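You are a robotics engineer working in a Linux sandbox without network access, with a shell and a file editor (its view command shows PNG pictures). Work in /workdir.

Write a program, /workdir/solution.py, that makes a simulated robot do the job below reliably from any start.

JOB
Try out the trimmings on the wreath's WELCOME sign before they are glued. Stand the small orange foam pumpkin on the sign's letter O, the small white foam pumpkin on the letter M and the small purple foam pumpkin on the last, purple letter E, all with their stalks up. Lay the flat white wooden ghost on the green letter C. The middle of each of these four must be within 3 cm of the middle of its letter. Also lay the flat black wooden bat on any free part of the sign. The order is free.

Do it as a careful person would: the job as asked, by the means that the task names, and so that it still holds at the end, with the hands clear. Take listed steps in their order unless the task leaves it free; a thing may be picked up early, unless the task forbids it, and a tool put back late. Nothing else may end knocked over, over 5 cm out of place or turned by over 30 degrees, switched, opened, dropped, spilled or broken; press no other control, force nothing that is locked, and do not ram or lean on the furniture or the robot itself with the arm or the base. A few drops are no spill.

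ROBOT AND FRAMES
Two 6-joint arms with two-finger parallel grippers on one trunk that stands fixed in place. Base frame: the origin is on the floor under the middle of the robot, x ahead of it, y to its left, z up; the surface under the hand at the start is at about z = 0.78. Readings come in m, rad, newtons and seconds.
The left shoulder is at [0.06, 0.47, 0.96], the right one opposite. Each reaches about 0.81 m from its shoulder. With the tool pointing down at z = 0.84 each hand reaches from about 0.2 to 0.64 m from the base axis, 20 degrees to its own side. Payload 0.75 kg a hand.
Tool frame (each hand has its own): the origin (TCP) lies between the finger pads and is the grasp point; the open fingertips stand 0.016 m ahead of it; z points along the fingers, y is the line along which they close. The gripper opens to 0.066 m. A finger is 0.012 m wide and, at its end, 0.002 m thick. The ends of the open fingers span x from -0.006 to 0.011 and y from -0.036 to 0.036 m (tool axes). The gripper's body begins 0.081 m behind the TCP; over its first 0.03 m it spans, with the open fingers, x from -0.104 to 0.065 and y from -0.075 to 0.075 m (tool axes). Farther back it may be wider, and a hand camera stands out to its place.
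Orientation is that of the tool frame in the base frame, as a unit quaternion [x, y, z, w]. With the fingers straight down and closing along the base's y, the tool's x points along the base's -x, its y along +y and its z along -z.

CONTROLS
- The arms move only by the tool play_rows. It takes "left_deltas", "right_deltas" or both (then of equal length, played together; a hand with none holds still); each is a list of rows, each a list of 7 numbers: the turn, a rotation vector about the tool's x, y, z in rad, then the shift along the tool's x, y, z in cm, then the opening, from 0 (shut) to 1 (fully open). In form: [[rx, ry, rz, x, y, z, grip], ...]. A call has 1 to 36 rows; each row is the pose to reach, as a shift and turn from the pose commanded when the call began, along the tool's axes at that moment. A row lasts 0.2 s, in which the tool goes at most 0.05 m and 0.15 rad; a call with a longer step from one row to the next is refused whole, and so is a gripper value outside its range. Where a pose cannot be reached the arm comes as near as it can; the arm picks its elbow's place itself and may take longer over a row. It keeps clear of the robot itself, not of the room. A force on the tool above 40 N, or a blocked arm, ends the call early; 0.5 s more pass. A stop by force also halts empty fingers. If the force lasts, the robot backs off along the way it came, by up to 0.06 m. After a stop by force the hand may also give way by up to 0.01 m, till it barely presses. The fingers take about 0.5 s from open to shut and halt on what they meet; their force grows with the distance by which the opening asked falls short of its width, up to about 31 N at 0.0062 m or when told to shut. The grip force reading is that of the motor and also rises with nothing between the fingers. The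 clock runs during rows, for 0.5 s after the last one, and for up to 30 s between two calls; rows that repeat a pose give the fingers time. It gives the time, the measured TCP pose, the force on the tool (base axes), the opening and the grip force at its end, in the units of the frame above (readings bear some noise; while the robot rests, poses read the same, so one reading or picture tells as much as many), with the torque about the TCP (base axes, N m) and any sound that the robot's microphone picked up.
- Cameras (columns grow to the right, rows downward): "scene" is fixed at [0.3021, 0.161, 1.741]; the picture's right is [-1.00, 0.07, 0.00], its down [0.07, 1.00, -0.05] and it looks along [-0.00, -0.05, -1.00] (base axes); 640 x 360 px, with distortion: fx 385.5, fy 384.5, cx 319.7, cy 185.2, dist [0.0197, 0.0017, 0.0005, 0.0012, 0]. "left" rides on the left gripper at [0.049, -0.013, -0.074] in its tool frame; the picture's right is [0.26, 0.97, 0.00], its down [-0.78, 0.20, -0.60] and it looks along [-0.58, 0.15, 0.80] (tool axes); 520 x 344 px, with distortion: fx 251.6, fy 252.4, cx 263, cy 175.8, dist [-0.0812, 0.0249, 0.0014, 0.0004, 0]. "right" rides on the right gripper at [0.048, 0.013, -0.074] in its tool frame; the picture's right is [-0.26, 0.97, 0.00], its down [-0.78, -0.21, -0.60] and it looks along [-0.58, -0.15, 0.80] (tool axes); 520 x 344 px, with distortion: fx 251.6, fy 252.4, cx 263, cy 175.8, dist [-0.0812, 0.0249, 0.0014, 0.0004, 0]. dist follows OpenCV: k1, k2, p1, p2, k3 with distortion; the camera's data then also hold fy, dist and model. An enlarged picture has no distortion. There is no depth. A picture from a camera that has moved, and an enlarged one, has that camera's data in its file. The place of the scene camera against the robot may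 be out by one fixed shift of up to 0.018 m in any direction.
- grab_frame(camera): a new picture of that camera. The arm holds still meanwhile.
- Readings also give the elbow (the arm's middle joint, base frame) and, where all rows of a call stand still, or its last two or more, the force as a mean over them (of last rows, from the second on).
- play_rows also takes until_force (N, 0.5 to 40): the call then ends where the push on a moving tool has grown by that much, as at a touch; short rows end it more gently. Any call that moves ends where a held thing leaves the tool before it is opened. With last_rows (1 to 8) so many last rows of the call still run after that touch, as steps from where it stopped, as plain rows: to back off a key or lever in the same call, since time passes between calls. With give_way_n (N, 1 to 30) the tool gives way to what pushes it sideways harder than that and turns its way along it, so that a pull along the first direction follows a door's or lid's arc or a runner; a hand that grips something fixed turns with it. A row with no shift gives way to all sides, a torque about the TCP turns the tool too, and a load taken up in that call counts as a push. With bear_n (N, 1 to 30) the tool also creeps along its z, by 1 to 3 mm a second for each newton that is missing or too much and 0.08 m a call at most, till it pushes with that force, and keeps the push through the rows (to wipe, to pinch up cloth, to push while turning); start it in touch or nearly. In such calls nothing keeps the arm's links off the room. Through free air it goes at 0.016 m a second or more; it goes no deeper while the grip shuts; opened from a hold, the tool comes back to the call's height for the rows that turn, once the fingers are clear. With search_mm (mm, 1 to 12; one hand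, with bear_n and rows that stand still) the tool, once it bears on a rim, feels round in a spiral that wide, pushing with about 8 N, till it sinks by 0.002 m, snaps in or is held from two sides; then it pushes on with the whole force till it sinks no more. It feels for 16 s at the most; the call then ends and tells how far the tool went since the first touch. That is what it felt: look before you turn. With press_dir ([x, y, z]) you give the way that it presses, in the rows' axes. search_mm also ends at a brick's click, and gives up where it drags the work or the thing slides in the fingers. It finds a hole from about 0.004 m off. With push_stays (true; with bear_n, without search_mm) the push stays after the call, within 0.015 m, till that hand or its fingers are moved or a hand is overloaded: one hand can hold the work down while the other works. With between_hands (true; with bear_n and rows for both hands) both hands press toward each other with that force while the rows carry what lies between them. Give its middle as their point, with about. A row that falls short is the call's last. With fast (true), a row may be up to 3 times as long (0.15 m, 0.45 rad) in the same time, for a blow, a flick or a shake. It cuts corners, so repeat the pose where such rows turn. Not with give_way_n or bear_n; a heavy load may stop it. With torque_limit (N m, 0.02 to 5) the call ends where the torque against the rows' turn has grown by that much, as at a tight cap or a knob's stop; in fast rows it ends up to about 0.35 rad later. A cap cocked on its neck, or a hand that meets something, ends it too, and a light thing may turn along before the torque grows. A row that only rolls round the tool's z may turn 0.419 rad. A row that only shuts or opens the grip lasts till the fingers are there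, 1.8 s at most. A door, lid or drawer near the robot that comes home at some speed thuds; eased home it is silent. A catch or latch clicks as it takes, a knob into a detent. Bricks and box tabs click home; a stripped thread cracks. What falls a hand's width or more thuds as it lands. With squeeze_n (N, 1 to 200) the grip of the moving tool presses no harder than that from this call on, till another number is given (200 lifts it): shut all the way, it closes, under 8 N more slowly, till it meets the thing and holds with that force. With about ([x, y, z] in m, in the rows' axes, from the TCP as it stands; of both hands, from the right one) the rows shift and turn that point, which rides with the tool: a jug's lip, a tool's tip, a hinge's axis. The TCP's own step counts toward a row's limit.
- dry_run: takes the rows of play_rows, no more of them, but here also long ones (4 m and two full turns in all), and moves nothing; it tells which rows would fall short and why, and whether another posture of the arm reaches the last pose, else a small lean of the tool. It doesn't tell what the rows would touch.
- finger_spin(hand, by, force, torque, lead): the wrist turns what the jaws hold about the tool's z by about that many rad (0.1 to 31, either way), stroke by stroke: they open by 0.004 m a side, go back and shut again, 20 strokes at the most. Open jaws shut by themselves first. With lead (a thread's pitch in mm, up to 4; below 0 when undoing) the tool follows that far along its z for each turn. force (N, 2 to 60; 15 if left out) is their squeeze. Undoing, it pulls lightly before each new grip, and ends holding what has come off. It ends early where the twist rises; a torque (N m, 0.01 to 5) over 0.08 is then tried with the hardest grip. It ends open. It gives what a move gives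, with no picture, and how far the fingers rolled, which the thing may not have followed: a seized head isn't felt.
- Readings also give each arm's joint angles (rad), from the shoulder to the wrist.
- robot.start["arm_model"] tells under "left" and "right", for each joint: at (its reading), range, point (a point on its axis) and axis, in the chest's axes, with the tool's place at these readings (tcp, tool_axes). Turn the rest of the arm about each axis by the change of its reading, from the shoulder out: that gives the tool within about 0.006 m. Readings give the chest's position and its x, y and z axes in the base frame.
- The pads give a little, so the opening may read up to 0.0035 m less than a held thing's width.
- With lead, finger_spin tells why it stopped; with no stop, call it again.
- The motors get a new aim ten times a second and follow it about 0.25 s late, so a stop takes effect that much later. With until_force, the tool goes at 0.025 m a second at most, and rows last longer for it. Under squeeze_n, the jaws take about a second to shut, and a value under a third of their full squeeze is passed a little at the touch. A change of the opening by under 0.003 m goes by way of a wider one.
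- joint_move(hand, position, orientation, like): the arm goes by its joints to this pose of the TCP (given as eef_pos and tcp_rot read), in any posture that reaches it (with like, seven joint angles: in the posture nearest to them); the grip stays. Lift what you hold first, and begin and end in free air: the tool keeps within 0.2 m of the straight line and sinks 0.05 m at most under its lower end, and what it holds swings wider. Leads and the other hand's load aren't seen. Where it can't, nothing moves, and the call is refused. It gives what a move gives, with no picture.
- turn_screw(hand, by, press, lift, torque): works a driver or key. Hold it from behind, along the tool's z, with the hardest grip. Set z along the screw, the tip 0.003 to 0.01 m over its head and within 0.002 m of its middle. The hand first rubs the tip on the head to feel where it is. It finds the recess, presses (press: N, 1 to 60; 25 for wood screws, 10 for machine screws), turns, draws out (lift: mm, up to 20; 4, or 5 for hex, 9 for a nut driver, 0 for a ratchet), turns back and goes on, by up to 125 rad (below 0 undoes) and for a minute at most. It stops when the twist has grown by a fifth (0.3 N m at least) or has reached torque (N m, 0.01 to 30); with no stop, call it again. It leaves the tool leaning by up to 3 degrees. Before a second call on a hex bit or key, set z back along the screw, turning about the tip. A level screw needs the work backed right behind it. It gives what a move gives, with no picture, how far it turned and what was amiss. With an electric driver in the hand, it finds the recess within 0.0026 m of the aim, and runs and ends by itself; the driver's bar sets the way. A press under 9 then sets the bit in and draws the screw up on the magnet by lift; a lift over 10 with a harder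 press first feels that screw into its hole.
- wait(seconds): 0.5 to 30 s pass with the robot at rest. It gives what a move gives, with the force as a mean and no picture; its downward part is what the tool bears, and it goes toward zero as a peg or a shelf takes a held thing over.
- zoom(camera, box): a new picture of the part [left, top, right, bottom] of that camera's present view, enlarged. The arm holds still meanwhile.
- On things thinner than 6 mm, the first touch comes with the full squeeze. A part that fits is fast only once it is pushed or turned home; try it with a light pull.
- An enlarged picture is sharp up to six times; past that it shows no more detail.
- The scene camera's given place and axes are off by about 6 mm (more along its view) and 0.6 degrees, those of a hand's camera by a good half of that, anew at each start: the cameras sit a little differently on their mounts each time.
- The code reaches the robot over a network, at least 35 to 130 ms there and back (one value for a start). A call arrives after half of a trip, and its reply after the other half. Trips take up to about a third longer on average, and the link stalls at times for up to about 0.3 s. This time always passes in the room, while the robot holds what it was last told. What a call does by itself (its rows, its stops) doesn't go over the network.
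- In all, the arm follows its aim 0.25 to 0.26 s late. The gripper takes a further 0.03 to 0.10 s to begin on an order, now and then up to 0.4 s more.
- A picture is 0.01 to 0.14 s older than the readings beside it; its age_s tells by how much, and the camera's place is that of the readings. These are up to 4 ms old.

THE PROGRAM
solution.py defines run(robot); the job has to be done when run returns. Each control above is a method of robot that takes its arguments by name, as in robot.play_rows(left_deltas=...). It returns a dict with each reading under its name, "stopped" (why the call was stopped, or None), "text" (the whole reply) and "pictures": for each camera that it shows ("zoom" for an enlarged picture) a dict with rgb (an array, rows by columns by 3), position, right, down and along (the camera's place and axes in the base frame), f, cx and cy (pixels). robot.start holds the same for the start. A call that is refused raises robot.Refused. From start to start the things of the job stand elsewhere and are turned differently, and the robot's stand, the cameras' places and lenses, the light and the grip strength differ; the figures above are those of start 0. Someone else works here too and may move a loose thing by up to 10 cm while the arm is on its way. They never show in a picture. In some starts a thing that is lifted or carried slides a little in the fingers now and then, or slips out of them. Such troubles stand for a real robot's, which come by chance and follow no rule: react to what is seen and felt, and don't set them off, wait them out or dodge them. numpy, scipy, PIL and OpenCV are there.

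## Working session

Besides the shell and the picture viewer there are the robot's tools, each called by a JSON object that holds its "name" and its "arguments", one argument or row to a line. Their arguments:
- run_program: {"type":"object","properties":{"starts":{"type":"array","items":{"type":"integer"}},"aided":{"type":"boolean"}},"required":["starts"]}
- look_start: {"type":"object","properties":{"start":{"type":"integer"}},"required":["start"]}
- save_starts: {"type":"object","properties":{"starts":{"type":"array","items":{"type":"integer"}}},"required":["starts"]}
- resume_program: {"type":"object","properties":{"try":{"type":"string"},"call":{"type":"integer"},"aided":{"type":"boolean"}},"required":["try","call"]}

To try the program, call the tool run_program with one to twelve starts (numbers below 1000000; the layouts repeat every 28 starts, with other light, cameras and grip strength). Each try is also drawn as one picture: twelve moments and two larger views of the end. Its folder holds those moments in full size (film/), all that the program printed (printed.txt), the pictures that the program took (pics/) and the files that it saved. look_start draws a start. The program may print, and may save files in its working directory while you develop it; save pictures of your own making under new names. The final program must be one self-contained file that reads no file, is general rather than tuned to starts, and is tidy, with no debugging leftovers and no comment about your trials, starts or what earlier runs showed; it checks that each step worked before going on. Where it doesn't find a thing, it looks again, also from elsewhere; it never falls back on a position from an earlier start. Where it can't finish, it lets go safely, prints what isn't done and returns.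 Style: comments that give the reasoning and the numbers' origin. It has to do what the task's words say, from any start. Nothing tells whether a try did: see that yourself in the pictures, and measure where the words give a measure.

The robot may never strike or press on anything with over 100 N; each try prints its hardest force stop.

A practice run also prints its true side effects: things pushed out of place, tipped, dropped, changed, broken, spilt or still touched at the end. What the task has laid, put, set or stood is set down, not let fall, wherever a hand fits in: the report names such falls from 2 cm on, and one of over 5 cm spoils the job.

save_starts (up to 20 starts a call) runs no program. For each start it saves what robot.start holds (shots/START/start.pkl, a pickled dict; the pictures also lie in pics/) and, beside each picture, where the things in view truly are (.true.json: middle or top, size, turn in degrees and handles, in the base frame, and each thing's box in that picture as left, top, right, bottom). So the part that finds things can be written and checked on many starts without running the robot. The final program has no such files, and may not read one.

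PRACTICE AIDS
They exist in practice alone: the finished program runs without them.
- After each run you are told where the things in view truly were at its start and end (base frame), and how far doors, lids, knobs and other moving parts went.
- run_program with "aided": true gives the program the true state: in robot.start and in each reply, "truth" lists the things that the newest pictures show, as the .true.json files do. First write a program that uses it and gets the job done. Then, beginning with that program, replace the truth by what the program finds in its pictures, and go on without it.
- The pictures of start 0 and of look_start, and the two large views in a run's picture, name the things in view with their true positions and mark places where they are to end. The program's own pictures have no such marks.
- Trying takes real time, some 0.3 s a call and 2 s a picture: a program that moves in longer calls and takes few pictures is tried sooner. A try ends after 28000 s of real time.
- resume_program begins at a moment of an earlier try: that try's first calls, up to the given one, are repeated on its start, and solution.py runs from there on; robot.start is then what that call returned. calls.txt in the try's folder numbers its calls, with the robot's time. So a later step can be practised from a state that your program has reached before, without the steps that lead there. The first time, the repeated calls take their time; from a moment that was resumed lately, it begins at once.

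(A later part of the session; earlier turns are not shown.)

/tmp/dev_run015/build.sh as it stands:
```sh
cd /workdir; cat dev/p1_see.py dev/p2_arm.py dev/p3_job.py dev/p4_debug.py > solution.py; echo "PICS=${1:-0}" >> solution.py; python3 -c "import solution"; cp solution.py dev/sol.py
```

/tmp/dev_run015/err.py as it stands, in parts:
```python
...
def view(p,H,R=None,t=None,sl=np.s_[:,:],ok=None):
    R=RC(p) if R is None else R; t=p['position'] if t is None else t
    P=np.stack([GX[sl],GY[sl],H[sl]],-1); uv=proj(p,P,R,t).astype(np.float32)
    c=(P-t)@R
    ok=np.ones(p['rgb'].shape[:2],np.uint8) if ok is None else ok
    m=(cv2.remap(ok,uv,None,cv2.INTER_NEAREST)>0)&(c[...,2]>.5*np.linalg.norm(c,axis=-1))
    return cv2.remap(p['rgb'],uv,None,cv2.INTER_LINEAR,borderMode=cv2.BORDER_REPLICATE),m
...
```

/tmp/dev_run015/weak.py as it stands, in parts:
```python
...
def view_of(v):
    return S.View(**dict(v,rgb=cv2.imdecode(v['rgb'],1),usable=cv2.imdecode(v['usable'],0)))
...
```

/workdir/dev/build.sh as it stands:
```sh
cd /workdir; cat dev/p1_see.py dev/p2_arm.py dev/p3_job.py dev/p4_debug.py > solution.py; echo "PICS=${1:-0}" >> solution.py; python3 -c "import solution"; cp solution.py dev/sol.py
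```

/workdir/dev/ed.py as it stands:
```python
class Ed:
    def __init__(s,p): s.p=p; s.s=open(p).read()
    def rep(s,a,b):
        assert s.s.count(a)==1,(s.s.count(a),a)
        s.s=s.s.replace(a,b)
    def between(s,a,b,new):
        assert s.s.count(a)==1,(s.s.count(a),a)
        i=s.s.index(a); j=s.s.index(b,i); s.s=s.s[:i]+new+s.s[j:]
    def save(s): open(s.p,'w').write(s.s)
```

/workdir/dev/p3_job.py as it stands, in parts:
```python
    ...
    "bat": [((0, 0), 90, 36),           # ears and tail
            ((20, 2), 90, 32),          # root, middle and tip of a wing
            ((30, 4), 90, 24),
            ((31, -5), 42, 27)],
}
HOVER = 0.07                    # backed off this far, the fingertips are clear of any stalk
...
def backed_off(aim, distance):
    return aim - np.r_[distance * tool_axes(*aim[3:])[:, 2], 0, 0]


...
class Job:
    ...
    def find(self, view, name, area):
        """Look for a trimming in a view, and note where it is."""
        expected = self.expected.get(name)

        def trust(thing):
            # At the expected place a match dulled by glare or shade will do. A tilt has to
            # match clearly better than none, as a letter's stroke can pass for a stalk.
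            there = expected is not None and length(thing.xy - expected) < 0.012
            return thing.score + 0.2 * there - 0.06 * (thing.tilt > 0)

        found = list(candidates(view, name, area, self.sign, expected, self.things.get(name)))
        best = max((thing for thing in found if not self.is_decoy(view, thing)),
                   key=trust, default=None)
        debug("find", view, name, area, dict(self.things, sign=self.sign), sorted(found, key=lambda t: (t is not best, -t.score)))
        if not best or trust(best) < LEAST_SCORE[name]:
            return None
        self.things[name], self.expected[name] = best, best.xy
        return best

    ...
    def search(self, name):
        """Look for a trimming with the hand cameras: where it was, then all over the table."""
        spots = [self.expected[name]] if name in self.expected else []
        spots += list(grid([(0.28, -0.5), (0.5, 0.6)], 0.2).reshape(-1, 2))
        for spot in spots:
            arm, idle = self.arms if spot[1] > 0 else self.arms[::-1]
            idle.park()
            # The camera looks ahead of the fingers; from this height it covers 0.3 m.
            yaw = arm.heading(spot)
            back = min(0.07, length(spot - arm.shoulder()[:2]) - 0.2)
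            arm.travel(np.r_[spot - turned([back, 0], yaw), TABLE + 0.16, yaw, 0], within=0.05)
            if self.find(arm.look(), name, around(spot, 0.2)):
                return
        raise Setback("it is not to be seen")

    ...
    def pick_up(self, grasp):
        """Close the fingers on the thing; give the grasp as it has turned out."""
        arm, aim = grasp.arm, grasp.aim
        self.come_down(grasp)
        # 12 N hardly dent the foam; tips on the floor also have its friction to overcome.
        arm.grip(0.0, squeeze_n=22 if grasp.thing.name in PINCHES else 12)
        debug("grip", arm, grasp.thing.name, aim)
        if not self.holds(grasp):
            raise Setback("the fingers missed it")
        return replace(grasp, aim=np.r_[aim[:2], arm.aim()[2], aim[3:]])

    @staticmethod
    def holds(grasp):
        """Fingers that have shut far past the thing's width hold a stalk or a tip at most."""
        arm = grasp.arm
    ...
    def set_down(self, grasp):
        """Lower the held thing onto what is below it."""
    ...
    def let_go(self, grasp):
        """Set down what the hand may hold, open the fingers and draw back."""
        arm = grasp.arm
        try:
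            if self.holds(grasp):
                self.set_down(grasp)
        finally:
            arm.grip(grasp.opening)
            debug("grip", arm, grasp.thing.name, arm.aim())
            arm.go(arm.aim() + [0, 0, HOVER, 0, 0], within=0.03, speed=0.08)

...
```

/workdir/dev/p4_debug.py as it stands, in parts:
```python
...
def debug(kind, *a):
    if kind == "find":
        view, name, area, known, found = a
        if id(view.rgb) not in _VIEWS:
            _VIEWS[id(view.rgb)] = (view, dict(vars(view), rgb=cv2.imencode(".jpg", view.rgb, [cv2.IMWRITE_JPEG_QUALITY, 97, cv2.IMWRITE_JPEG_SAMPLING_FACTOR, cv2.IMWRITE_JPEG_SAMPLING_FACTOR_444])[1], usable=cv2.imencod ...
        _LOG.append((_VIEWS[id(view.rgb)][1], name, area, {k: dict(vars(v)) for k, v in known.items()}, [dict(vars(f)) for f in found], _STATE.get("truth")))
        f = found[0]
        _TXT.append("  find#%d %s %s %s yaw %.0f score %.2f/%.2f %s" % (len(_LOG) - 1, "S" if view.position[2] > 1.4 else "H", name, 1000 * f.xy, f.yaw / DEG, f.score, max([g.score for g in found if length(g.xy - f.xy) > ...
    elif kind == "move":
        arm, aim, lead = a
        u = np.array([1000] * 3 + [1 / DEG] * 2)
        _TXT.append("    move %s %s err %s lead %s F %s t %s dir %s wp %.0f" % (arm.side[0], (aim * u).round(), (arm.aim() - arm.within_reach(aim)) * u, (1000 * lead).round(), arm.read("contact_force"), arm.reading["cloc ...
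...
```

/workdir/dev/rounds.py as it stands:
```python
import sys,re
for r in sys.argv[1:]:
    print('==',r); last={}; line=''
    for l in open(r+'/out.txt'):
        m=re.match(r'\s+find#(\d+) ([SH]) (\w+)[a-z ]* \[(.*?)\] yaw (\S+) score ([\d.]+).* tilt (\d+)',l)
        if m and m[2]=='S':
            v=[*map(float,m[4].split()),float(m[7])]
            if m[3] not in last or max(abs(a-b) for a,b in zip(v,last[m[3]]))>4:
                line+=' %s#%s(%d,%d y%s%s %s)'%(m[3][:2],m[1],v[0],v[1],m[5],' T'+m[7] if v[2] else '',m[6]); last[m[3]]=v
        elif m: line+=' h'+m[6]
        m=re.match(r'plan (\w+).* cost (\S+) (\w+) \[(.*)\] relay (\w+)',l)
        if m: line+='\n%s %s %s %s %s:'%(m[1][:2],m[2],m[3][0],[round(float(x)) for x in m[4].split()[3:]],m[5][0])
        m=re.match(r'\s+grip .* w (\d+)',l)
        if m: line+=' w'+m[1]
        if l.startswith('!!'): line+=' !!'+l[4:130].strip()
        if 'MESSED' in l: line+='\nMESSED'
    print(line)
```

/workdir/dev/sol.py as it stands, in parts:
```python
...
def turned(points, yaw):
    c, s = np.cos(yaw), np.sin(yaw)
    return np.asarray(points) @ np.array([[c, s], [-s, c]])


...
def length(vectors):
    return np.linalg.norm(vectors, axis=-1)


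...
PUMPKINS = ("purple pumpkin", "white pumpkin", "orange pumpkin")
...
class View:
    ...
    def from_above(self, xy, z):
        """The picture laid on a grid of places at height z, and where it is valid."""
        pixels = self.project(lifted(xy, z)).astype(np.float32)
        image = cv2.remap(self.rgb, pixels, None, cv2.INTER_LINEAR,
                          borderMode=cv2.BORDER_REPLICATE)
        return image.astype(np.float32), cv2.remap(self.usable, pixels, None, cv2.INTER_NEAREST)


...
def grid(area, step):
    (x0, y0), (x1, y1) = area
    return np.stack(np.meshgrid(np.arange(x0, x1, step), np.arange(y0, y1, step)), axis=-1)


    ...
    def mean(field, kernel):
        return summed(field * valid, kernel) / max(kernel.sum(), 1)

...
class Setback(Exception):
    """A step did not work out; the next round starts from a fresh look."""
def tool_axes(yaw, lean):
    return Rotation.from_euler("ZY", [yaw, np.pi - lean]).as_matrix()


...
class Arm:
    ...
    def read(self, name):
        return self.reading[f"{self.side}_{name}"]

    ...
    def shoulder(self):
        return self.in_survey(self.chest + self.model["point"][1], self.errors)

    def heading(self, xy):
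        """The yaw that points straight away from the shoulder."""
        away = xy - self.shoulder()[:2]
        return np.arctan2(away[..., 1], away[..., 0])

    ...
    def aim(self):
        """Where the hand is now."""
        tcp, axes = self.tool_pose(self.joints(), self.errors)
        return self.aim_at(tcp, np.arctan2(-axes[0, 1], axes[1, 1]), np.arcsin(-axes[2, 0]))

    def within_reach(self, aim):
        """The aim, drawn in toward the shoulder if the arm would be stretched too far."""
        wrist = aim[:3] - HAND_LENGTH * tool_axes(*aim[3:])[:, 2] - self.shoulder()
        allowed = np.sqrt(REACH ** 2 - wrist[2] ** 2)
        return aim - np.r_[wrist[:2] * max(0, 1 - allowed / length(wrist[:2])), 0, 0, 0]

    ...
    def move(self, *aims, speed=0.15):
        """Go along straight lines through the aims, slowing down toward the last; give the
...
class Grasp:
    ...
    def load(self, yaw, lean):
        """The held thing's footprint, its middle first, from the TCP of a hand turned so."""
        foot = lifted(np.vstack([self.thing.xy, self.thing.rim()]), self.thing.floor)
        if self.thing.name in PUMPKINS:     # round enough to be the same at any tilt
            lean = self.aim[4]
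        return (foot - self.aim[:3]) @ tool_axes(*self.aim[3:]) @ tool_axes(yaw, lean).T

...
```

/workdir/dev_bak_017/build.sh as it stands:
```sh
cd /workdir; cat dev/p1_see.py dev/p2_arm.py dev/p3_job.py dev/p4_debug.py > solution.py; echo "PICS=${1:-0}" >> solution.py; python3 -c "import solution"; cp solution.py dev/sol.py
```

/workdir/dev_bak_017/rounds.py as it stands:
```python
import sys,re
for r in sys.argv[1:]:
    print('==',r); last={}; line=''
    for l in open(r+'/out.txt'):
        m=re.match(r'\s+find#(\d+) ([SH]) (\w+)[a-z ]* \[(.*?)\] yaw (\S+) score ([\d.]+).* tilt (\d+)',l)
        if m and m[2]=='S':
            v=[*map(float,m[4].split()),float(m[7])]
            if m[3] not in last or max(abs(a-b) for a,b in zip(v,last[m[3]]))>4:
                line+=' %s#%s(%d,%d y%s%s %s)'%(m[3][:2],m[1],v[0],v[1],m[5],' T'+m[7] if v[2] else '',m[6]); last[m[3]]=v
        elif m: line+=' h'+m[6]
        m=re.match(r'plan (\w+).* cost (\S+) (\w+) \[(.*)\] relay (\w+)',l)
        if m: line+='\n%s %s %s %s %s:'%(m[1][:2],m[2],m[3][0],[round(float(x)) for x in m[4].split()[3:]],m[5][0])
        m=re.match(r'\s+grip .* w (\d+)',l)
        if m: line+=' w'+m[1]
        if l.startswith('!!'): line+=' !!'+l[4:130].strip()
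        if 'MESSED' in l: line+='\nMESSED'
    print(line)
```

View /workdir/start0/pics/000_scene.png

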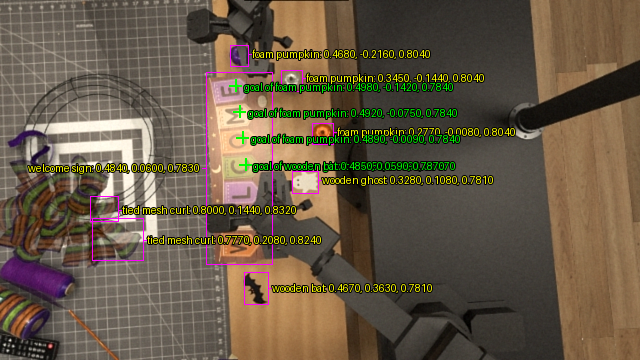

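```bash
cd /workdir; python3 - <<'E'
import sys; sys.path.insert(0,'dev')
from ed import Ed
e=Ed('dev/p3_job.py')
e.rep('''            ((20, 2), 90, 32),          # root, middle and tip of a wing
            ((30, 4), 90, 24),
            ((31, -5), 42, 27)],
''','''            ((20, 2), 90, 32),          # wing
            ((30, -4), 42, 27)],        # wing tip
''')
e.rep('''            raise Setback("the fingers missed it")
''','''            raise Setback("the fingers missed it")
        # Across its girth a pumpkin reads 44 to 49 mm, from top to bottom less.
        upright = grasp.thing.name in PUMPKINS and not grasp.thing.tilt
        if upright and arm.read("gripper_width") < 0.0425:
            raise Setback("it rolled over in the fingers")
''')
e.rep('''                self.set_down(grasp)
        finally:''','''                self.set_down(grasp)
            else:                       # clear of the floor, the tips cannot catch on the sign
                arm.move(backed_off(arm.aim(), 0.008), speed=0.05)
        finally:''')
e.rep('''        debug("find", view, name, area, dict(self.things, sign=self.sign), sorted(found, key=lambda t: (t is not best, -t.score)))
''','''        debug("find", view, name, area, dict(self.things, sign=self.sign), found, best)
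''')
e.save()
e=Ed('dev/p4_debug.py')
e.rep("        view, name, area, known, found = a\n","        view, name, area, known, found = a[:5]\n        found = sorted(found, key=lambda t: (t is not a[-1], -t.score))\n")
e.save()
E
cat > dev/x_blind.py <<'E'

_find = Job.find
def _blind(job, view, name, area):
    if view.position[2] > 1.4 and name in ("bat", "purple pumpkin") and not job.tries[name]: return None
    return _find(job, view, name, area)
Job.find = _blind
E
bash dev/build.sh; cat dev/x_blind.py >> solution.py
```

```text
(no output)
```

{"name": "run_program", "arguments": {
  "starts": [1,17,9,20,24,15],
  "aided": true
}}

```text
start 1: the program ran to its end; ended at 510 s after 203 calls; force stops 0; side effects: none; picture: runs/020_start1/film.png
truly, at the start (base frame, m): wooden ghost middle [0.324, 0.228, 0.781], turned 171.0 degrees; welcome sign middle [0.534, 0.06, 0.783], turned -90.0 degrees; wooden bat middle [0.503, 0.375, 0.781], turned -48.0 degrees; foam pumpkin middle [0.368, -0.21, 0.804], turned 65.0 degrees; sign face top [0.534, -0.062, 0.784], turned -91.0 degrees; foam pumpkin middle [0.401, 0.108, 0.804], turned -99.0 degrees; foam pumpkin middle [0.462, -0.395, 0.804], turned 94.0 degrees
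truly, at the end (base frame, m): wooden ghost middle [0.536, 0.059, 0.786], turned -129.0 degrees; welcome sign middle [0.534, 0.06, 0.783], turned -90.0 degrees; wooden bat middle [0.536, 0.196, 0.786], turned -39.0 degrees; foam pumpkin middle [0.539, -0.081, 0.809], turned 115.0 degrees; sign face top [0.534, -0.062, 0.784], turned -91.0 degrees; foam pumpkin middle [0.536, -0.009, 0.808], turned -90.0 degrees; foam pumpkin middle [0.547, -0.139, 0.809], turned 113.0 degrees
Fetching the ghost: it is no longer where it was
All five trimmings are in place.

start 17: the program ran to its end; ended at 683 s after 286 calls; force stops 0; side effects: none; picture: runs/020_start17/film.png
truly, at the start (base frame, m): wooden ghost middle [0.276, 0.152, 0.781], turned 5.0 degrees; welcome sign middle [0.463, 0.019, 0.783], turned 82.0 degrees; wooden bat middle [0.425, 0.357, 0.781], turned -140.0 degrees; foam pumpkin middle [0.276, -0.176, 0.804], turned 28.0 degrees; sign face top [0.48, 0.139, 0.784], turned 81.0 degrees; foam pumpkin middle [0.297, -0.006, 0.804], turned 16.0 degrees; foam pumpkin middle [0.416, -0.373, 0.804], turned 97.0 degrees; tied mesh curl middle [0.776, 0.158, 0.824], its own corners [[0.758, 0.218, 0.803], [0.824, 0.131, 0.826], [0.809, 0.116, 0.824], [0.72, 0.172, 0.812]], 82% lying open
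truly, at the end (base frame, m): wooden ghost middle [0.468, 0.022, 0.786], turned -58.0 degrees; welcome sign middle [0.47, 0.019, 0.783], turned 81.0 degrees; wooden bat middle [0.434, -0.102, 0.785], turned 49.0 degrees; foam pumpkin middle [0.479, 0.153, 0.809], turned 38.0 degrees; sign face top [0.488, 0.139, 0.784], turned 81.0 degrees; foam pumpkin middle [0.474, 0.085, 0.809], turned -16.0 degrees; foam pumpkin middle [0.484, 0.217, 0.809], turned 161.0 degrees
Fetching the purple pumpkin: it is no longer where it was
All five trimmings are in place.

start 9: the program ran to its end; ended at 833 s after 329 calls; force stops 0; side effects: none; picture: runs/020_start9/film.png
truly, at the start (base frame, m): wooden ghost middle [0.287, 0.169, 0.781], turned -24.0 degrees; welcome sign middle [0.42, 0.035, 0.783], turned 86.0 degrees; wooden bat middle [0.281, 0.281, 0.781], turned 77.0 degrees; foam pumpkin middle [0.296, -0.202, 0.804], turned -122.0 degrees; sign face top [0.428, 0.157, 0.784], turned 86.0 degrees; foam pumpkin middle [0.261, 0.002, 0.804], turned -91.0 degrees; foam pumpkin middle [0.35, -0.366, 0.804], turned 9.0 degrees; tied mesh curl middle [0.727, 0.158, 0.824], its own corners [[0.708, 0.218, 0.803], [0.774, 0.131, 0.826], [0.759, 0.115, 0.824], [0.67, 0.172, 0.812]], 82% lying open
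truly, at the end (base frame, m): wooden ghost middle [0.417, 0.04, 0.786], turned 29.0 degrees; welcome sign middle [0.42, 0.035, 0.783], turned 86.0 degrees; wooden bat middle [0.4, -0.072, 0.785], turned 61.0 degrees; foam pumpkin middle [0.421, 0.167, 0.808], turned -75.0 degrees; sign face top [0.428, 0.157, 0.784], turned 86.0 degrees; foam pumpkin middle [0.423, 0.099, 0.808], turned -90.0 degrees; foam pumpkin middle [0.417, 0.235, 0.808], turned 52.0 degrees; flat striped mesh piece middle [0.562, 0.6, 0.782], its own corners [[0.467, 0.727, 0.787], [0.467, 0.473, 0.79], [0.657, 0.473, 0.79], [0.658, 0.727, 0.787]], 100% lying open
Looking for the purple pumpkin: it is not to be seen
Fetching the ghost: stopped in row 10 (left hand): the held thing left the tool; the commanded pose is now the measured one
Fetching the purple pumpkin: it has to be taken another way
All five trimmings are in place.

start 20: the program ran to its end; ended at 447 s after 190 calls; force stops 0; side effects: none; picture: runs/020_start20/film.png
truly, at the start (base frame, m): wooden ghost middle [0.366, 0.155, 0.781], turned -112.0 degrees; welcome sign middle [0.484, 0.06, 0.783], turned -90.0 degrees; wooden bat middle [0.271, 0.424, 0.781], turned -92.0 degrees; foam pumpkin middle [0.336, -0.163, 0.804], turned -176.0 degrees; sign face top [0.484, -0.062, 0.784], turned -91.0 degrees; foam pumpkin middle [0.352, 0.063, 0.804], turned -87.0 degrees; foam pumpkin middle [0.43, -0.234, 0.804], turned -59.0 degrees
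truly, at the end (base frame, m): wooden ghost middle [0.487, 0.061, 0.786], turned -119.0 degrees; welcome sign middle [0.485, 0.06, 0.783], turned -90.0 degrees; wooden bat middle [0.487, 0.154, 0.786], turned -40.0 degrees; foam pumpkin middle [0.488, -0.078, 0.809], turned -146.0 degrees; sign face top [0.484, -0.062, 0.784], turned -91.0 degrees; foam pumpkin middle [0.484, -0.003, 0.808], turned -96.0 degrees; foam pumpkin middle [0.498, -0.14, 0.809], turned -60.0 degrees; flat striped mesh piece middle [0.612, 0.65, 0.782], its own corners [[0.517, 0.777, 0.787], [0.517, 0.523, 0.79], [0.707, 0.523, 0.79], [0.708, 0.777, 0.787]], 100% lying open
All five trimmings are in place.

start 24: the program ran to its end; ended at 576 s after 247 calls; force stops 0; side effects: none; picture: runs/020_start24/film.png
truly, at the start (base frame, m): wooden ghost middle [0.298, 0.265, 0.781], turned 85.0 degrees; welcome sign middle [0.479, 0.078, 0.783], turned 90.0 degrees; wooden bat middle [0.412, 0.472, 0.781], turned 9.0 degrees; foam pumpkin middle [0.293, -0.034, 0.804], turned 6.0 degrees; sign face top [0.479, 0.199, 0.784], turned 89.0 degrees; foam pumpkin middle [0.332, 0.034, 0.804], turned 81.0 degrees; foam pumpkin middle [0.356, -0.172, 0.804], turned -81.0 degrees
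truly, at the end (base frame, m): wooden ghost middle [0.476, 0.08, 0.786], turned 50.0 degrees; welcome sign middle [0.479, 0.077, 0.783], turned 90.0 degrees; wooden bat middle [0.466, -0.077, 0.785], turned -119.0 degrees; foam pumpkin middle [0.472, 0.21, 0.808], turned 25.0 degrees; sign face top [0.479, 0.199, 0.784], turned 89.0 degrees; foam pumpkin middle [0.476, 0.14, 0.808], turned 64.0 degrees; foam pumpkin middle [0.463, 0.275, 0.808], turned -22.0 degrees
All five trimmings are in place.

start 15: the program ran to its end; ended at 634 s after 263 calls; force stops 0; side effects: none; picture: runs/020_start15/film.png
truly, at the start (base frame, m): wooden ghost middle [0.256, 0.078, 0.781], turned -5.0 degrees; welcome sign middle [0.428, 0.059, 0.783], turned 90.0 degrees; wooden bat middle [0.239, 0.156, 0.781], turned 150.0 degrees; foam pumpkin middle [0.266, -0.195, 0.804], turned 45.0 degrees; sign face top [0.428, 0.181, 0.784], turned 89.0 degrees; foam pumpkin middle [0.243, -0.024, 0.804], turned -86.0 degrees; foam pumpkin middle [0.422, -0.37, 0.804], turned 100.0 degrees; tied mesh curl middle [0.727, 0.158, 0.824], its own corners [[0.708, 0.218, 0.803], [0.774, 0.131, 0.826], [0.759, 0.115, 0.824], [0.67, 0.172, 0.812]], 82% lying open; tied mesh curl middle [0.763, 0.167, 0.834], its own corners [[0.766, 0.212, 0.806], [0.779, 0.121, 0.842], [0.775, 0.121, 0.844], [0.754, 0.21, 0.807]], 57% lying open; tied mesh curl middle [0.75, 0.094, 0.832], its own corners [[0.747, 0.121, 0.834], [0.78, 0.111, 0.832], [0.772, 0.085, 0.828], [0.721, 0.065, 0.819]], 100% lying open; tied mesh curl middle [0.765, 0.07, 0.871], its own corners [[0.731, 0.058, 0.878], [0.771, 0.109, 0.853], [0.788, 0.096, 0.862], [0.753, 0.045, 0.887]], 32% lying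 open
truly, at the end (base frame, m): wooden ghost middle [0.428, 0.059, 0.786], turned 32.0 degrees; welcome sign middle [0.428, 0.059, 0.783], turned 90.0 degrees; wooden bat middle [0.414, -0.064, 0.785], turned 62.0 degrees; foam pumpkin middle [0.422, 0.188, 0.808], turned 94.0 degrees; sign face top [0.428, 0.181, 0.784], turned 89.0 degrees; foam pumpkin middle [0.424, 0.125, 0.808], turned -116.0 degrees; foam pumpkin middle [0.411, 0.257, 0.808], turned -170.0 degrees; flat striped mesh piece middle [0.562, 0.6, 0.782], its own corners [[0.467, 0.727, 0.787], [0.467, 0.473, 0.79], [0.657, 0.473, 0.79], [0.658, 0.727, 0.787]], 100% lying open; small bowl middle [0.61, -0.73, 0.801], turned -90.0 degrees
All five trimmings are in place.
```

```bash
cd /workdir; python3 dev/rounds.py runs/020_* | cut -c1-330; grep ' H purple' runs/020_start9/out.txt | head -16 | cut -c1-100
```

```text
== runs/020_start1
 si#0(540,64 y-90 0.59) gh#2(327,235 y170 0.95) wh#3(369,-208 y-180 1.09) or#4(404,114 y-180 1.14) h0.00 h0.82 h0.00 h1.05 h0.30 h0.31 h0.35 h0.39 h0.34 h0.38 h0.29 h0.31 h0.34 h0.76
gh 6.1 l [-4, 5] F: h0.76 h0.41 gh#22(387,188 y-183 0.96) h1.18 h0.94
gh 2.2 l [-93, 5] F: h0.95 h0.95 w40 w40 w54 gh#31(540,64 y-129 0.95) h1.18 h0.94
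pu 0.6 r [10, 15] F: h1.16 h1.14 w49 w49 w66 pu#41(552,-135 y-180 1.13) h0.94
wh 4.6 r [20, 25] F: h1.09 h1.06 w48 w47 w65 wh#51(542,-70 y-180 0.93) h0.94
or 9.6 l [-70, 40] F:
ba 0.1 l [-48, 0] F: h0.95 h0.94 w34 w34 w49 ba#62(541,202 y-39 0.95)
or 9.6 l [-70, 40] F: h1.08 h1.18 w48 w48 w66 or#70(540,-2 y-180 1.12)
== runs/020_start15
 si#0(427,59 y90 0.55) gh#2(252,78 y-6 0.95) wh#3(260,-199 y-180 1.08) or#4(240,-24 y-180 1.16) h0.00 h0.98 h0.19 h0.34 h0.38 h0.40 h0.35 h0.34 h0.92
gh 0.2 l [-96, 0] F: h0.94 h0.94 w41 w41 w55 gh#18(427,60 y31 0.95) h1.15 h0.82
pu 2.5 r [20, 5] l: h1.13 h1.12 w46 w46 w65 pu#28(285,40 y-180 1.15) h0.82
pu 0.2 l [-90, 0] F: h1.14 h1.14 w49 w49 w65 pu#37(409,258 y-180 1.13) h0.80
wh 2.4 r [40, 5] l: h1.09 h1.09 w47 w47 w65 wh#47(285,38 y-180 1.09) h0.79
wh 0.2 l [-90, 0] F: h1.04 h1.06 w49 w49 w65 wh#56(420,192 y-180 0.91) h0.82
or 0.6 l [-30, 0] F: h1.14 h1.14 w49 w49 w65 or#66(423,124 y-180 1.12) h0.82
ba 2.7 l [-30, 0] r: h0.94 h0.94 w34 w34 w50 ba#76(269,-21 y121 0.94)
ba 0.4 r [121, 0] F: h0.95 h0.94 w34 w34 w50 ba#85(413,-65 y61 0.94)
== runs/020_start17
 si#0(466,8 y82 0.64) gh#2(279,140 y6 0.96) wh#3(279,-186 y-180 1.02) or#4(300,-18 y-180 1.14) h0.00 h1.05 h0.32 h0.34 h0.39 h0.39 h0.37 h0.34 h0.36 h0.40 h0.78
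gh 4.2 l [0, 0] F: h0.84 h0.84 w38 w38 w53 gh#20(464,11 y-57 0.95) h1.17 h0.93
pu 3.1 r [10, 15] l: h0.00 pu#28(358,-437 y-180 1.15) h0.93
pu 3.6 r [10, 15] l: h1.17 h1.14 w47 w47 w66 pu#37(325,56 y-180 1.16) h0.93
pu 0.1 l [-70, 0] F: h1.13 h1.13 w49 w49 w66 pu#46(477,206 y-180 1.10) h0.93
wh 3.0 r [50, 15] l: h1.11 h1.07 w49 w49 w66 wh#56(322,58 y-180 1.12) h0.93
wh 0.1 l [-70, 0] F: h1.05 h1.06 w47 w47 si#61(461,9 y83 0.48) w47 w66 si#63(466,8 y82 0.58) wh#66(471,140 y-180 0.87) h0.93
or 1.5 l [-60, 5] F: h1.15 h1.15 w46 w46 w66 si#72(472,9 y82 0.57) gh#73(471,12 y-58 0.95) pu#74(486,206 y-180 1.11) wh#75(481,140 y-180 0.84) or#76(476,74 y-180 1.11) h0.93
ba 2.8 l [42, 0] r: h0.94 h0.94 w34 w34 w49 ba#86(304,-40 y100 0.94)
ba 0.2 r [100, 0] F: h0.94 h0.94 w34 w34 w49 ba#95(438,-112 y49 0.94)
== runs/020_start20
 si#0(477,63 y-90 0.66) gh#2(358,158 y-112 0.95) wh#3(328,-160 y-180 1.07) or#4(344,66 y-180 1.14) h0.00 h0.00 h1.14 h0.31 h0.45 h0.36 h0.34 h0.38 h0.31 h0.39 h0.27 h0.93
gh 0.1 l [-22, 0] F: h0.95 h0.95 w40 w40 w54 gh#21(480,64 y-119 0.93) h1.16 h0.93
pu 0.2 r [30, 5] F: h1.14 h1.13 w49 w49 w66 pu#31(492,-135 y-180 1.12) h0.93
wh 0.7 r [50, 15] F: h1.12 h1.12 w48 w48 w66 wh#41(479,-67 y-180 0.95) h0.94
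or 1.6 l [-50, 25] F: h1.12 h1.08 w47 w47 w66 or#51(477,0 y-180 1.13) h0.93
ba 8.0 l [-92, 0] F: h0.91 h0.91 w34 w34 w49 ba#61(479,158 y-40 0.93)
== runs/020_start24
 si#0(484,87 y90 0.68) gh#2(304,274 y84 0.95) wh#3(298,-25 y-180 1.06) or#4(338,44 y-180 1.15) h0.00 h0.00 h1.12 h0.29 h0.42 h0.40 h0.37 h0.39 h0.33 h0.38 h0.35 h0.91
gh 0.4 l [-6, 0] F: h0.82 h0.83 w41 w41 w55 gh#21(482,89 y50 0.90) h1.17 h0.94
pu 4.6 r [50, 0] l: h1.15 h1.15 w49 w49 w66 pu#31(327,-101 y-180 1.16) h0.94
pu 1.2 l [-70, 25] F: h1.17 h1.08 w49 w49 w66 pu#40(469,284 y-180 1.12) h0.94
wh 0.3 l [-80, 5] F: h1.05 h1.07 w49 w49 w66 wh#50(477,221 y-180 1.00) h0.94
or 0.9 l [-60, 0] F: h1.15 h1.16 w47 w47 w66 or#60(481,150 y-180 1.11) h0.94
ba 2.4 l [9, 0] r: h0.94 h0.95 w34 w34 w49 ba#70(309,-20 y-80 0.95)
ba 0.2 r [100, 0] F: h0.94 h0.95 w34 w34 w49 ba#79(472,-66 y-120 0.93)
== runs/020_start9
 si#0(428,29 y87 0.72) gh#2(295,162 y-23 0.96) wh#3(306,-209 y-180 1.03) or#4(272,-6 y-180 1.16) h0.00 h0.00 h0.18 h0.00 h0.00 h0.00 h0.00 h0.00 h0.00 h0.00 h0.00 h0.00 h0.27 h0.34 h0.39 h0.30 h0.49 h0.40 h0.50 h0.38 h0.94
gh 0.5 l [-113, 0] F: h0.90 h0.89 w40 !!'stopped in row 10 (left hand): the held thing left the tool'] t 209.5 w55 gh#29(310,137 y-12 0.96) pu#30(362,-372 y-180 1.14) h0.94
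gh 0.8 l [-102, 0] F: h0.90 h0.90 w41 w41 w55 gh#38(427,33 y30 0.95) h0.94
pu 3.8 r [20, 0] l: h1.15 h1.15 w49 w47 w65 pu#48(286,-102 y-180 1.15) h0.94
pu 0.8 l [-70, 20] F:
wh 3.4 r [50, 15] l: h1.11 h1.11 w48 w48 w66 wh#58(302,60 y-180 1.09) h0.93
pu 0.8 l [-70, 20] F:
wh 0.2 l [-90, 0] F: h1.02 h1.03 w49 w49 w66 wh#67(430,158 y-180 0.89) h0.94
pu 0.8 l [-70, 20] F: h0.90 pu#73(266,-154 y-180 1.15) h0.94
pu 2.7 l [-80, 30] F:
or 1.9 l [-70, 0] F: h1.14 h1.14 w49 w49 w66 or#84(432,91 y-180 1.14) h0.94
pu 2.7 r [60, 0] l:
ba 2.5 l [-104, 0] r: h0.94 h0.94 w35 w34 w49 ba#94(266,-22 y89 0.95)
pu 2.7 l [-80, 30] F:
ba 0.1 r [89, 0] F: h0.94 h0.93 w35 w35 w50 ba#103(411,-78 y61 0.94)
pu 2.7 r [60, 0] l: h1.15 h1.14 w47 w47 w66 pu#109(285,18 y-180 1.15)
pu 0.6 l [-60, 0] F: h1.14 h1.15 w48 w47 w65 pu#118(425,228 y-180 1.12)
  find#5 H purple pumpkin [  80. -712.] yaw -180 score 0.00/0.00 up 1 tilt 0 same 0.00
  find#6 H purple pumpkin [ 280. -712.] yaw -180 score 0.00/0.00 up 1 tilt 0 same 0.00
  find#7 H purple pumpkin [ 360.  -371.6] yaw -180 score 0.18/0.00 up 1 tilt 0 same 0.00
  find#8 H purple pumpkin [ 280. -512.] yaw -180 score 0.00/0.00 up 1 tilt 0 same 0.00
  find#9 H purple pumpkin [  80. -312.] yaw -180 score 0.00/0.00 up 1 tilt 0 same 0.00
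  find#10 H purple pumpkin [ 280. -312.] yaw -180 score 0.00/0.00 up 1 tilt 0 same 0.00
  find#11 H purple pumpkin [  76.  -111.2] yaw -180 score 0.00/0.00 up 1 tilt 0 same 0.00
  find#12 H purple pumpkin [ 276.  -111.2] yaw -180 score 0.00/0.00 up 1 tilt 0 same 0.00
  find#13 H purple pumpkin [80. 88.] yaw -180 score 0.00/0.00 up 1 tilt 0 same 0.00
  find#14 H purple pumpkin [280.  88.] yaw -180 score 0.00/0.00 up 1 tilt 0 same 0.00
  find#15 H purple pumpkin [ 76.  288.8] yaw -180 score 0.00/0.00 up 1 tilt 0 same 0.00
  find#16 H purple pumpkin [276.  288.8] yaw -180 score 0.00/0.00 up 1 tilt 0 same 0.00
  find#43 H purple pumpkin [ 363.6 -372.4] yaw -180 score 1.15/0.00 up 1 tilt 0 same 0.00
  find#44 H purple pumpkin [ 363.6 -372.4] yaw -180 score 1.15/0.00 up 1 tilt 0 same 0.00
  find#70 H purple pumpkin [ 266.2 -153.3] yaw -180 score 0.90/0.00 up 1 tilt 0 same 0.00
  find#104 H purple pumpkin [ 266.  -154.8] yaw -180 score 1.15/0.00 up 1 tilt 0 same 0.00
```

```bash
cd /workdir; bash dev/build.sh; cat > dev/cover.py <<'E'
import sys,pickle,numpy as np,cv2
sys.path.insert(0,'dev'); import sol as S
from weak import view_of
from dataclasses import replace
class R: start=pickle.load(open('shots/9/start.pkl','rb'))
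L=pickle.load(open('runs/020_start9/log.pkl','rb'))
base={'right':view_of(L[5][0]),'left':view_of(L[16][0])}
arms={s:S.Arm(R,s) for s in base}
xy=S.grid([(0,-0.8),(0.9,0.8)],0.004)
def cover(spots,h,back0,off=0):
    tot=np.zeros(xy.shape[:2],int); one=None
    for spot in spots:
        arm=arms['left' if spot[1]>0 else 'right']; yaw=arm.heading(spot)
        back=min(back0,S.length(spot-arm.shoulder()[:2])-0.2)
        aim=arm.within_reach(np.r_[spot-S.turned([back,0],yaw),S.TABLE+h,yaw+off,0]); A=S.tool_axes(*aim[3:])
        v=replace(base[arm.side],position=aim[:3]+A@arm.mount[0],axes=A@arm.mount[1])
        ok=v.from_above(xy,S.TABLE+0.01)[1]*(S.length(xy-v.position[:2])<1.2*(v.position[2]-S.TABLE))
        ok=cv2.erode(ok.astype('uint8'),cv2.getStructuringElement(cv2.MORPH_ELLIPSE,(15,15))); tot+=ok
    return tot
ims=[]
g=lambda a,s:S.grid(a,s).reshape(-1,2)
for spots,h,b in (([np.array([.4,.47])],.16,.07),([np.array([.4,.47])],.22,.0),(g([(0.28,-0.5),(0.5,0.6)],0.2),.16,.07),(g([(0.28,-0.5),(0.5,0.6)],0.2),.22,.07),(g([(0.28,-0.5),(0.5,0.6)],0.2),.22,-.03),(g([(0.28,-0.5),(0.5,0.6)],0.2),.16,-.05)):
    t=cover(spots,h,b); m=(xy[...,0]>0.22)&(xy[...,0]<0.62)&(abs(xy[...,1])<0.6); print(h,b,(t[m]>0).mean(),(t[m]>1).mean())
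    im=np.dstack([np.minimum(t,3)*85]*3).astype('uint8'); im[...,2]|=(m*60).astype('uint8')
    for s in spots: cv2.circle(im,(int(s[0]/.004),int((s[1]+.8)/.004)),2,(0,255,0),-1)
    ims.append(im)
cv2.imwrite('m.png',np.hstack(ims))
E
python3 dev/cover.py
```

```text
0.16 0.07 0.07922558922558923 0.0
0.22 0.0 0.11417508417508418 0.0
0.16 0.07 0.7364646464646465 0.2460942760942761
0.22 0.07 0.9013804713804714 0.5355892255892256
0.22 -0.03 0.806969696969697 0.46
0.16 -0.05 0.655084175084175 0.20134680134680136
```

View /workdir/m.png

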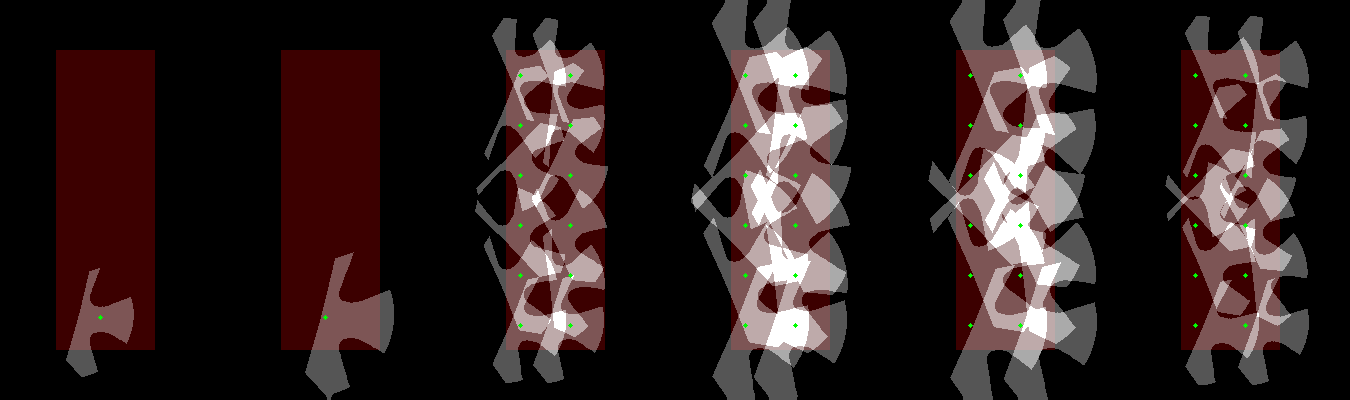

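```bash
cd /workdir; python3 - <<'E'
import sys; sys.path.insert(0,'dev')
s=open('dev/cover.py').read().split('ims=[]')[0]; exec(s)
for h in (.2,.22,.25):
  for xs in ((0.28,0.48),(0.25,0.45)):
    spots=[np.array([x,y]) for y in np.arange(-0.55,0.6,0.1) for x in xs]
    t=cover(spots,h,.07); m=(xy[...,0]>0.22)&(xy[...,0]<0.62)&(abs(xy[...,1])<0.6); print(h,xs,(t[m]>0).mean(),(t[m]>1).mean())
from ed import Ed
e=Ed('dev/p3_job.py')
e.rep('''        spots += list(grid([(0.28, -0.5), (0.5, 0.6)], 0.2).reshape(-1, 2))
''','''        # From 0.22 m up, the view between the fingers is a strip of about 0.25 by 0.1 m.
        spots += [np.array([x, y]) for y in np.arange(-0.55, 0.6, 0.1) for x in (0.28, 0.48)]
''')
e.rep('''            # The camera looks ahead of the fingers; from this height it covers 0.3 m.
''','')
e.rep("TABLE + 0.16, yaw","TABLE + 0.22, yaw")
e.save()
E
bash dev/build.sh; sed -n '/^# The job/,$p' dev/p3_job.py
```

```text
0.2 (0.28, 0.48) 0.99003367003367 0.8907070707070707
0.2 (0.25, 0.45) 0.9932659932659933 0.9002356902356903
0.22 (0.28, 0.48) 0.9916498316498317 0.925050505050505
0.22 (0.25, 0.45) 0.9945791245791246 0.9495622895622896
0.25 (0.28, 0.48) 0.9936363636363637 0.9497306397306398
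0.25 (0.25, 0.45) 0.9945117845117845 0.9761616161616161
# The job
# ---------------------------------------------------------------------------

# Halfway between what a trimming scores and what look-alikes on the table score.
LEAST_SCORE = {"ghost": 0.7, "bat": 0.7, **dict.fromkeys(PUMPKINS, 0.85)}
NEAR_ENOUGH = 0.016             # of the 30 mm allowed, the rest is left for errors of sight
MOST_TRIES = 8                  # for each trimming


def has_moved(old, new):
    """Two sightings of a sign at rest put its letters within 3 mm of each other."""
    return length(new.to_world(LETTERS) - old.to_world(LETTERS)).max() > 0.007


class Job:
    def __init__(self, robot):
        self.robot = robot
        self.arms = Arm(robot, "left"), Arm(robot, "right")
        self.sign = None
        self.bare_sign = None           # the first survey, and the sign's place in it
        self.things = {}                # the trimmings found in this round
        self.expected = {}              # where each was last seen or put down
        self.edge = None
        self.failed = {name: [] for name in TRIMMINGS}
        self.tries = dict.fromkeys(TRIMMINGS, 0)

    def surroundings(self, name):
        others = [thing for thing in self.things.values() if thing.name != name]
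        return Surroundings(self.sign, others, self.edge, self.failed[name])

    def overview(self):
        return View.of(self.robot.grab_frame(camera="scene")["pictures"]["scene"])

    def sharp_overview(self):
        """The scene picture at 1 mm a pixel, pieced together from enlargements."""
        view = self.overview()
        gain = np.clip((view.position[2] - TABLE) / view.lens[0, 0] / 0.001, 1.5, 5)
        size = np.array(view.rgb.shape[1::-1])
        lens, large = np.diag([gain, gain, 1]) @ view.lens, tuple((size * gain).astype(int))
        maps = cv2.initUndistortRectifyMap(view.lens, view.dist, None, lens, large, cv2.CV_32FC1)
        rgb = cv2.remap(view.rgb, *maps, cv2.INTER_CUBIC, borderMode=cv2.BORDER_REPLICATE)
        # Tiles that overlap by 4 % cover the middle of the work area.
        middle = grid([(0.2, -0.5), (0.66, 0.56)], 0.03).reshape(-1, 2)
        pixels = view.project(lifted(middle, TABLE))
        pixels = pixels[((pixels > 0) & (pixels < size)).all(axis=1)]
        tile = size / gain
        for index in np.unique((pixels - pixels.min(axis=0)) // (0.96 * tile), axis=0):
            corner = np.clip(pixels.min(axis=0) + (0.96 * index - 0.02) * tile, 0, size - tile)
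            box = np.r_[corner, corner + tile].astype(int).tolist()
            part = View.of(self.robot.zoom(camera="scene", box=box)["pictures"]["zoom"])
            cv2.warpAffine(part.rgb, (lens @ np.linalg.inv(part.lens))[:2], large, rgb,
                           borderMode=cv2.BORDER_TRANSPARENT)
        return replace(view, rgb=rgb, lens=lens, dist=np.zeros(5),
                       usable=np.ones(rgb.shape[:2], np.uint8))

    def is_decoy(self, view, thing):
        """Pumpkins are printed on the sign too, and the ghost's round head with its dark
        eyes looks much like the white one."""
        ghost = self.things.get("ghost")
        if thing.name == "white pumpkin" and ghost and length(thing.xy - ghost.xy) < 0.025:
            return True
        if self.sign.inset(thing.xy) < 0:
            return False
        spot = self.sign.to_own(thing.xy)
        debug("same", thing, sign_patch(view, self.sign, spot) @ sign_patch(*self.bare_sign, spot))
        return sign_patch(view, self.sign, spot) @ sign_patch(*self.bare_sign, spot) > 0.6

    def find(self, view, name, area):
        """Look for a trimming in a view, and note where it is."""
        expected = self.expected.get(name)

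        def trust(thing):
            # At the expected place a match dulled by glare or shade will do. A tilt has to
            # match clearly better than none, as a letter's stroke can pass for a stalk.
            there = expected is not None and length(thing.xy - expected) < 0.012
            return thing.score + 0.2 * there - 0.06 * (thing.tilt > 0)

        found = list(candidates(view, name, area, self.sign, expected, self.things.get(name)))
        best = max((thing for thing in found if not self.is_decoy(view, thing)),
                   key=trust, default=None)
        debug("find", view, name, area, dict(self.things, sign=self.sign), found, best)
        if not best or trust(best) < LEAST_SCORE[name]:
            return None
        self.things[name], self.expected[name] = best, best.xy
        return best

    def survey(self):
        """Park the arms, and find the sign in a new sharp overview."""
        for _ in range(3):
            self.clear_hands()
            view = self.sharp_overview()
            self.sign, self.things = find_sign(view, WORK_AREA), {}
            if self.sign:
                return view
        raise Setback("the sign is not to be seen")

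    def search(self, name):
        """Look for a trimming with the hand cameras: where it was, then all over the table."""
        spots = [self.expected[name]] if name in self.expected else []
        # From 0.22 m up, the view between the fingers is a strip of about 0.25 by 0.1 m.
        spots += [np.array([x, y]) for y in np.arange(-0.55, 0.6, 0.1) for x in (0.28, 0.48)]
        for spot in spots:
            arm, idle = self.arms if spot[1] > 0 else self.arms[::-1]
            idle.park()
            yaw = arm.heading(spot)
            back = min(0.07, length(spot - arm.shoulder()[:2]) - 0.2)
            arm.travel(np.r_[spot - turned([back, 0], yaw), TABLE + 0.22, yaw, 0], within=0.05)
            if self.find(arm.look(), name, around(spot, 0.2)):
                return
        raise Setback("it is not to be seen")

    def in_place(self, name):
        thing = self.things.get(name)
        if not thing or thing.tilt:
            return False
        if name in GOALS:
            return length(self.sign.to_own(thing.xy) - GOALS[name]) < NEAR_ENOUGH
        return self.surroundings(name).free_room(thing.rim(), SIGN_FACE) > 0

    def line_up(self, grasp):
        """Come down over the thing in two stages, with the hand camera keeping it in line;
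        give the grasp as last seen. At 0.04 m the tips are still above a pumpkin's body."""
        arm, name, lean = grasp.arm, grasp.thing.name, grasp.aim[4]
        surroundings = self.surroundings(name)
        planned, _ = surroundings.plan_pick(arm, grasp.thing, lean, like=grasp)
        arm.travel(backed_off(grasp.aim, HOVER), within=0.005)
        height = HOVER
        for _ in range(7):
            thing = self.find(arm.look(), name, around(grasp.thing.xy, 0.15))
            if not thing:
                raise Setback("it is no longer where it was")
            cost, grasp = surroundings.plan_pick(arm, thing, lean, like=grasp)
            if cost > planned + 8:
                raise Setback("it has to be taken another way")
            gap = backed_off(grasp.aim, height) - arm.aim()
            if length(gap[:3]) > 0.01 or abs(gap[3]) > 8 * DEG:
                height = HOVER
                arm.travel(backed_off(grasp.aim, height), within=0.005)
            elif height == HOVER:
                height, arm.opening = 0.04, grasp.opening
                arm.go(backed_off(grasp.aim, height), within=0.003, speed=0.08)
            else:
                return grasp
        raise Setback("it does not stay put")

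    @staticmethod
    def come_down(grasp):
        """Lower the fingers to where they are to close."""
        arm, aim = grasp.arm, grasp.aim
        if grasp.thing.name in PINCHES:
            # Only tips that touch the floor catch a 3 mm edge.
            arm.go(backed_off(aim, 0.012), within=0.0025, speed=0.08)
            arm.move(backed_off(aim, 0.002), speed=0.04)
            arm.touch_down(aim[2] - 0.006)
        else:
            arm.move(aim, speed=0.06)
        if arm.aim()[2] > aim[2] + 0.008:
            raise Setback("the fingers met something on the way down")

    def pick_up(self, grasp):
        """Close the fingers on the thing; give the grasp as it has turned out."""
        arm, aim = grasp.arm, grasp.aim
        self.come_down(grasp)
        # 12 N hardly dent the foam; tips on the floor also have its friction to overcome.
        arm.grip(0.0, squeeze_n=22 if grasp.thing.name in PINCHES else 12)
        debug("grip", arm, grasp.thing.name, aim)
        if not self.holds(grasp):
            raise Setback("the fingers missed it")
        # Across its girth a pumpkin reads 44 to 49 mm, from top to bottom less.
        upright = grasp.thing.name in PUMPKINS and not grasp.thing.tilt
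        if upright and arm.read("gripper_width") < 0.0425:
            raise Setback("it rolled over in the fingers")
        return replace(grasp, aim=np.r_[aim[:2], arm.aim()[2], aim[3:]])

    @staticmethod
    def holds(grasp):
        """Fingers that have shut far past the thing's width hold a stalk or a tip at most."""
        arm = grasp.arm
        return (arm.opening == 0 and "left the tool" not in arm.reading["text"]
                and 0.6 * grasp.width < arm.read("gripper_width") < grasp.width + 0.008)

    def carry(self, grasp, relay):
        """Bring the held thing to just above its place."""
        arm = grasp.arm
        for _ in range(3):
            surroundings = self.surroundings(grasp.thing.name)
            cost, place = surroundings.plan_place(grasp, relay)
            if not np.isfinite(cost):
                raise Setback("its place has got out of reach")
            arm.go(*surroundings.plan_carry(grasp, arm.aim(), place), within=0.004, speed=0.1)
            debug("grip", arm, grasp.thing.name, place)
            if not self.holds(grasp):
                raise Setback("it slipped out of the fingers")
            if not self.follow_sign():
                return

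    def follow_sign(self):
        """Tell whether the sign has been moved; if so, note where it and its load now are.
        The arm hides only a part of it."""
        old, new = self.sign, find_sign(self.overview(), around(self.sign.xy, 0.36), radius=0.12)
        if not (new and has_moved(old, new)):
            return False
        for thing in self.things.values():
            if thing.floor > TABLE:
                self.things[thing.name] = replace(thing, xy=new.to_world(old.to_own(thing.xy)),
                                                  yaw=thing.yaw + new.yaw - old.yaw)
        self.sign = new
        return True

    def set_down(self, grasp):
        """Lower the held thing onto what is below it."""
        arm, here = grasp.arm, grasp.arm.aim()
        load = here[:3] + grasp.load(*here[3:])
        self.expected[grasp.thing.name] = load[0, :2]
        floor = SIGN_FACE if self.sign.inset(load[:, :2]).max() > 0 else TABLE
        rest = here[2] + floor - load[:, 2].min()
        if grasp.thing.name in PINCHES:
            # Fingertips that opened while touching the sign would drag it along.
            arm.move(np.r_[here[:2], rest + 0.003, here[3:]], speed=0.05)
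        else:
            # It may have slid down in the fingers, so the last of the way is felt for.
            arm.move(np.r_[here[:2], rest + 0.006, here[3:]], speed=0.05)
            arm.touch_down(rest - 0.006)

    def let_go(self, grasp):
        """Set down what the hand may hold, open the fingers and draw back."""
        arm = grasp.arm
        try:
            if self.holds(grasp):
                self.set_down(grasp)
            else:                       # clear of the floor, the tips cannot catch on the sign
                arm.move(backed_off(arm.aim(), 0.008), speed=0.05)
        finally:
            arm.grip(grasp.opening)
            debug("grip", arm, grasp.thing.name, arm.aim())
            arm.go(arm.aim() + [0, 0, HOVER, 0, 0], within=0.03, speed=0.08)

    def fetch(self, grasp, relay):
        try:
            grasp = self.line_up(grasp)
            try:
                grasp = self.pick_up(grasp)
                self.carry(grasp, relay)
            finally:
                self.let_go(grasp)
        except Setback:
            self.failed[grasp.thing.name].append(grasp)
            raise

    def clear_hands(self):
        for arm in self.arms:
            for _ in range(3):
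                try:
                    arm.park()
                    break
                except Setback as setback:
                    print(f"Parking the {arm.side} hand: {setback}")

    def calibrate(self):
        """Fit both arms to a survey during which the sign has stayed put; give the next."""
        view = self.survey()
        self.bare_sign, self.edge = (view, self.sign), table_edge(view, self.sign)
        debug("edge", self.edge)
        for _ in range(3):
            sign, fitted = self.sign, True
            for arm in self.arms:
                try:
                    arm.calibrate(view, sign)
                except Setback as setback:
                    print(f"Calibrating the {arm.side} arm: {setback}")
                    fitted = False
                self.clear_hands()
            view = self.survey()
            if fitted and not has_moved(sign, self.sign):
                break
        return view

    def next_move(self, names):
        """The grasp and relay for the trimming whose turn it is, unless that one is hemmed
        in (a cost over 7) or has failed again and again."""
        best = np.inf, None, None
        for name in names:
            turn = 0.5 * TRIMMINGS.index(name) + max(0, self.tries[name] - 3)
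            if turn < best[0]:
                cost, grasp, relay = self.surroundings(name).plan_move(self.arms, self.things[name])
                debug("plan", name, cost, grasp and grasp.arm, grasp and grasp.aim, relay)
                best = cheapest([best, (turn + max(0, cost - 7), grasp, relay)])
        return best[1:]

    def work(self):
        view = self.calibrate()
        while True:
            for name in TRIMMINGS:
                self.find(view, name, WORK_AREA)
            for name in TRIMMINGS:
                if name not in self.things and self.tries[name] < MOST_TRIES:
                    try:
                        self.search(name)
                    except Setback as setback:
                        print(f"Looking for the {name}: {setback}")
                        self.tries[name] += 3
                    self.clear_hands()
            grasp, relay = self.next_move([name for name in self.left_to_do() if name in self.things
                                           and self.tries[name] < MOST_TRIES])
            if not grasp:
                return
            self.tries[grasp.thing.name] += 1
            try:
                self.fetch(grasp, relay)
            except Setback as setback:
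                print(f"Fetching the {grasp.thing.name}: {setback}")
            view = self.survey()

    def left_to_do(self):
        return [name for name in TRIMMINGS if not self.in_place(name)]


def run(robot):
    job = Job(robot)
    try:
        job.work()
    except (Setback, robot.Refused) as trouble:
        print(f"Stopping: {trouble}")
        job.clear_hands()
    left = job.left_to_do()
    print("Not in place: " + ", ".join(left) if left else "All five trimmings are in place.")
```

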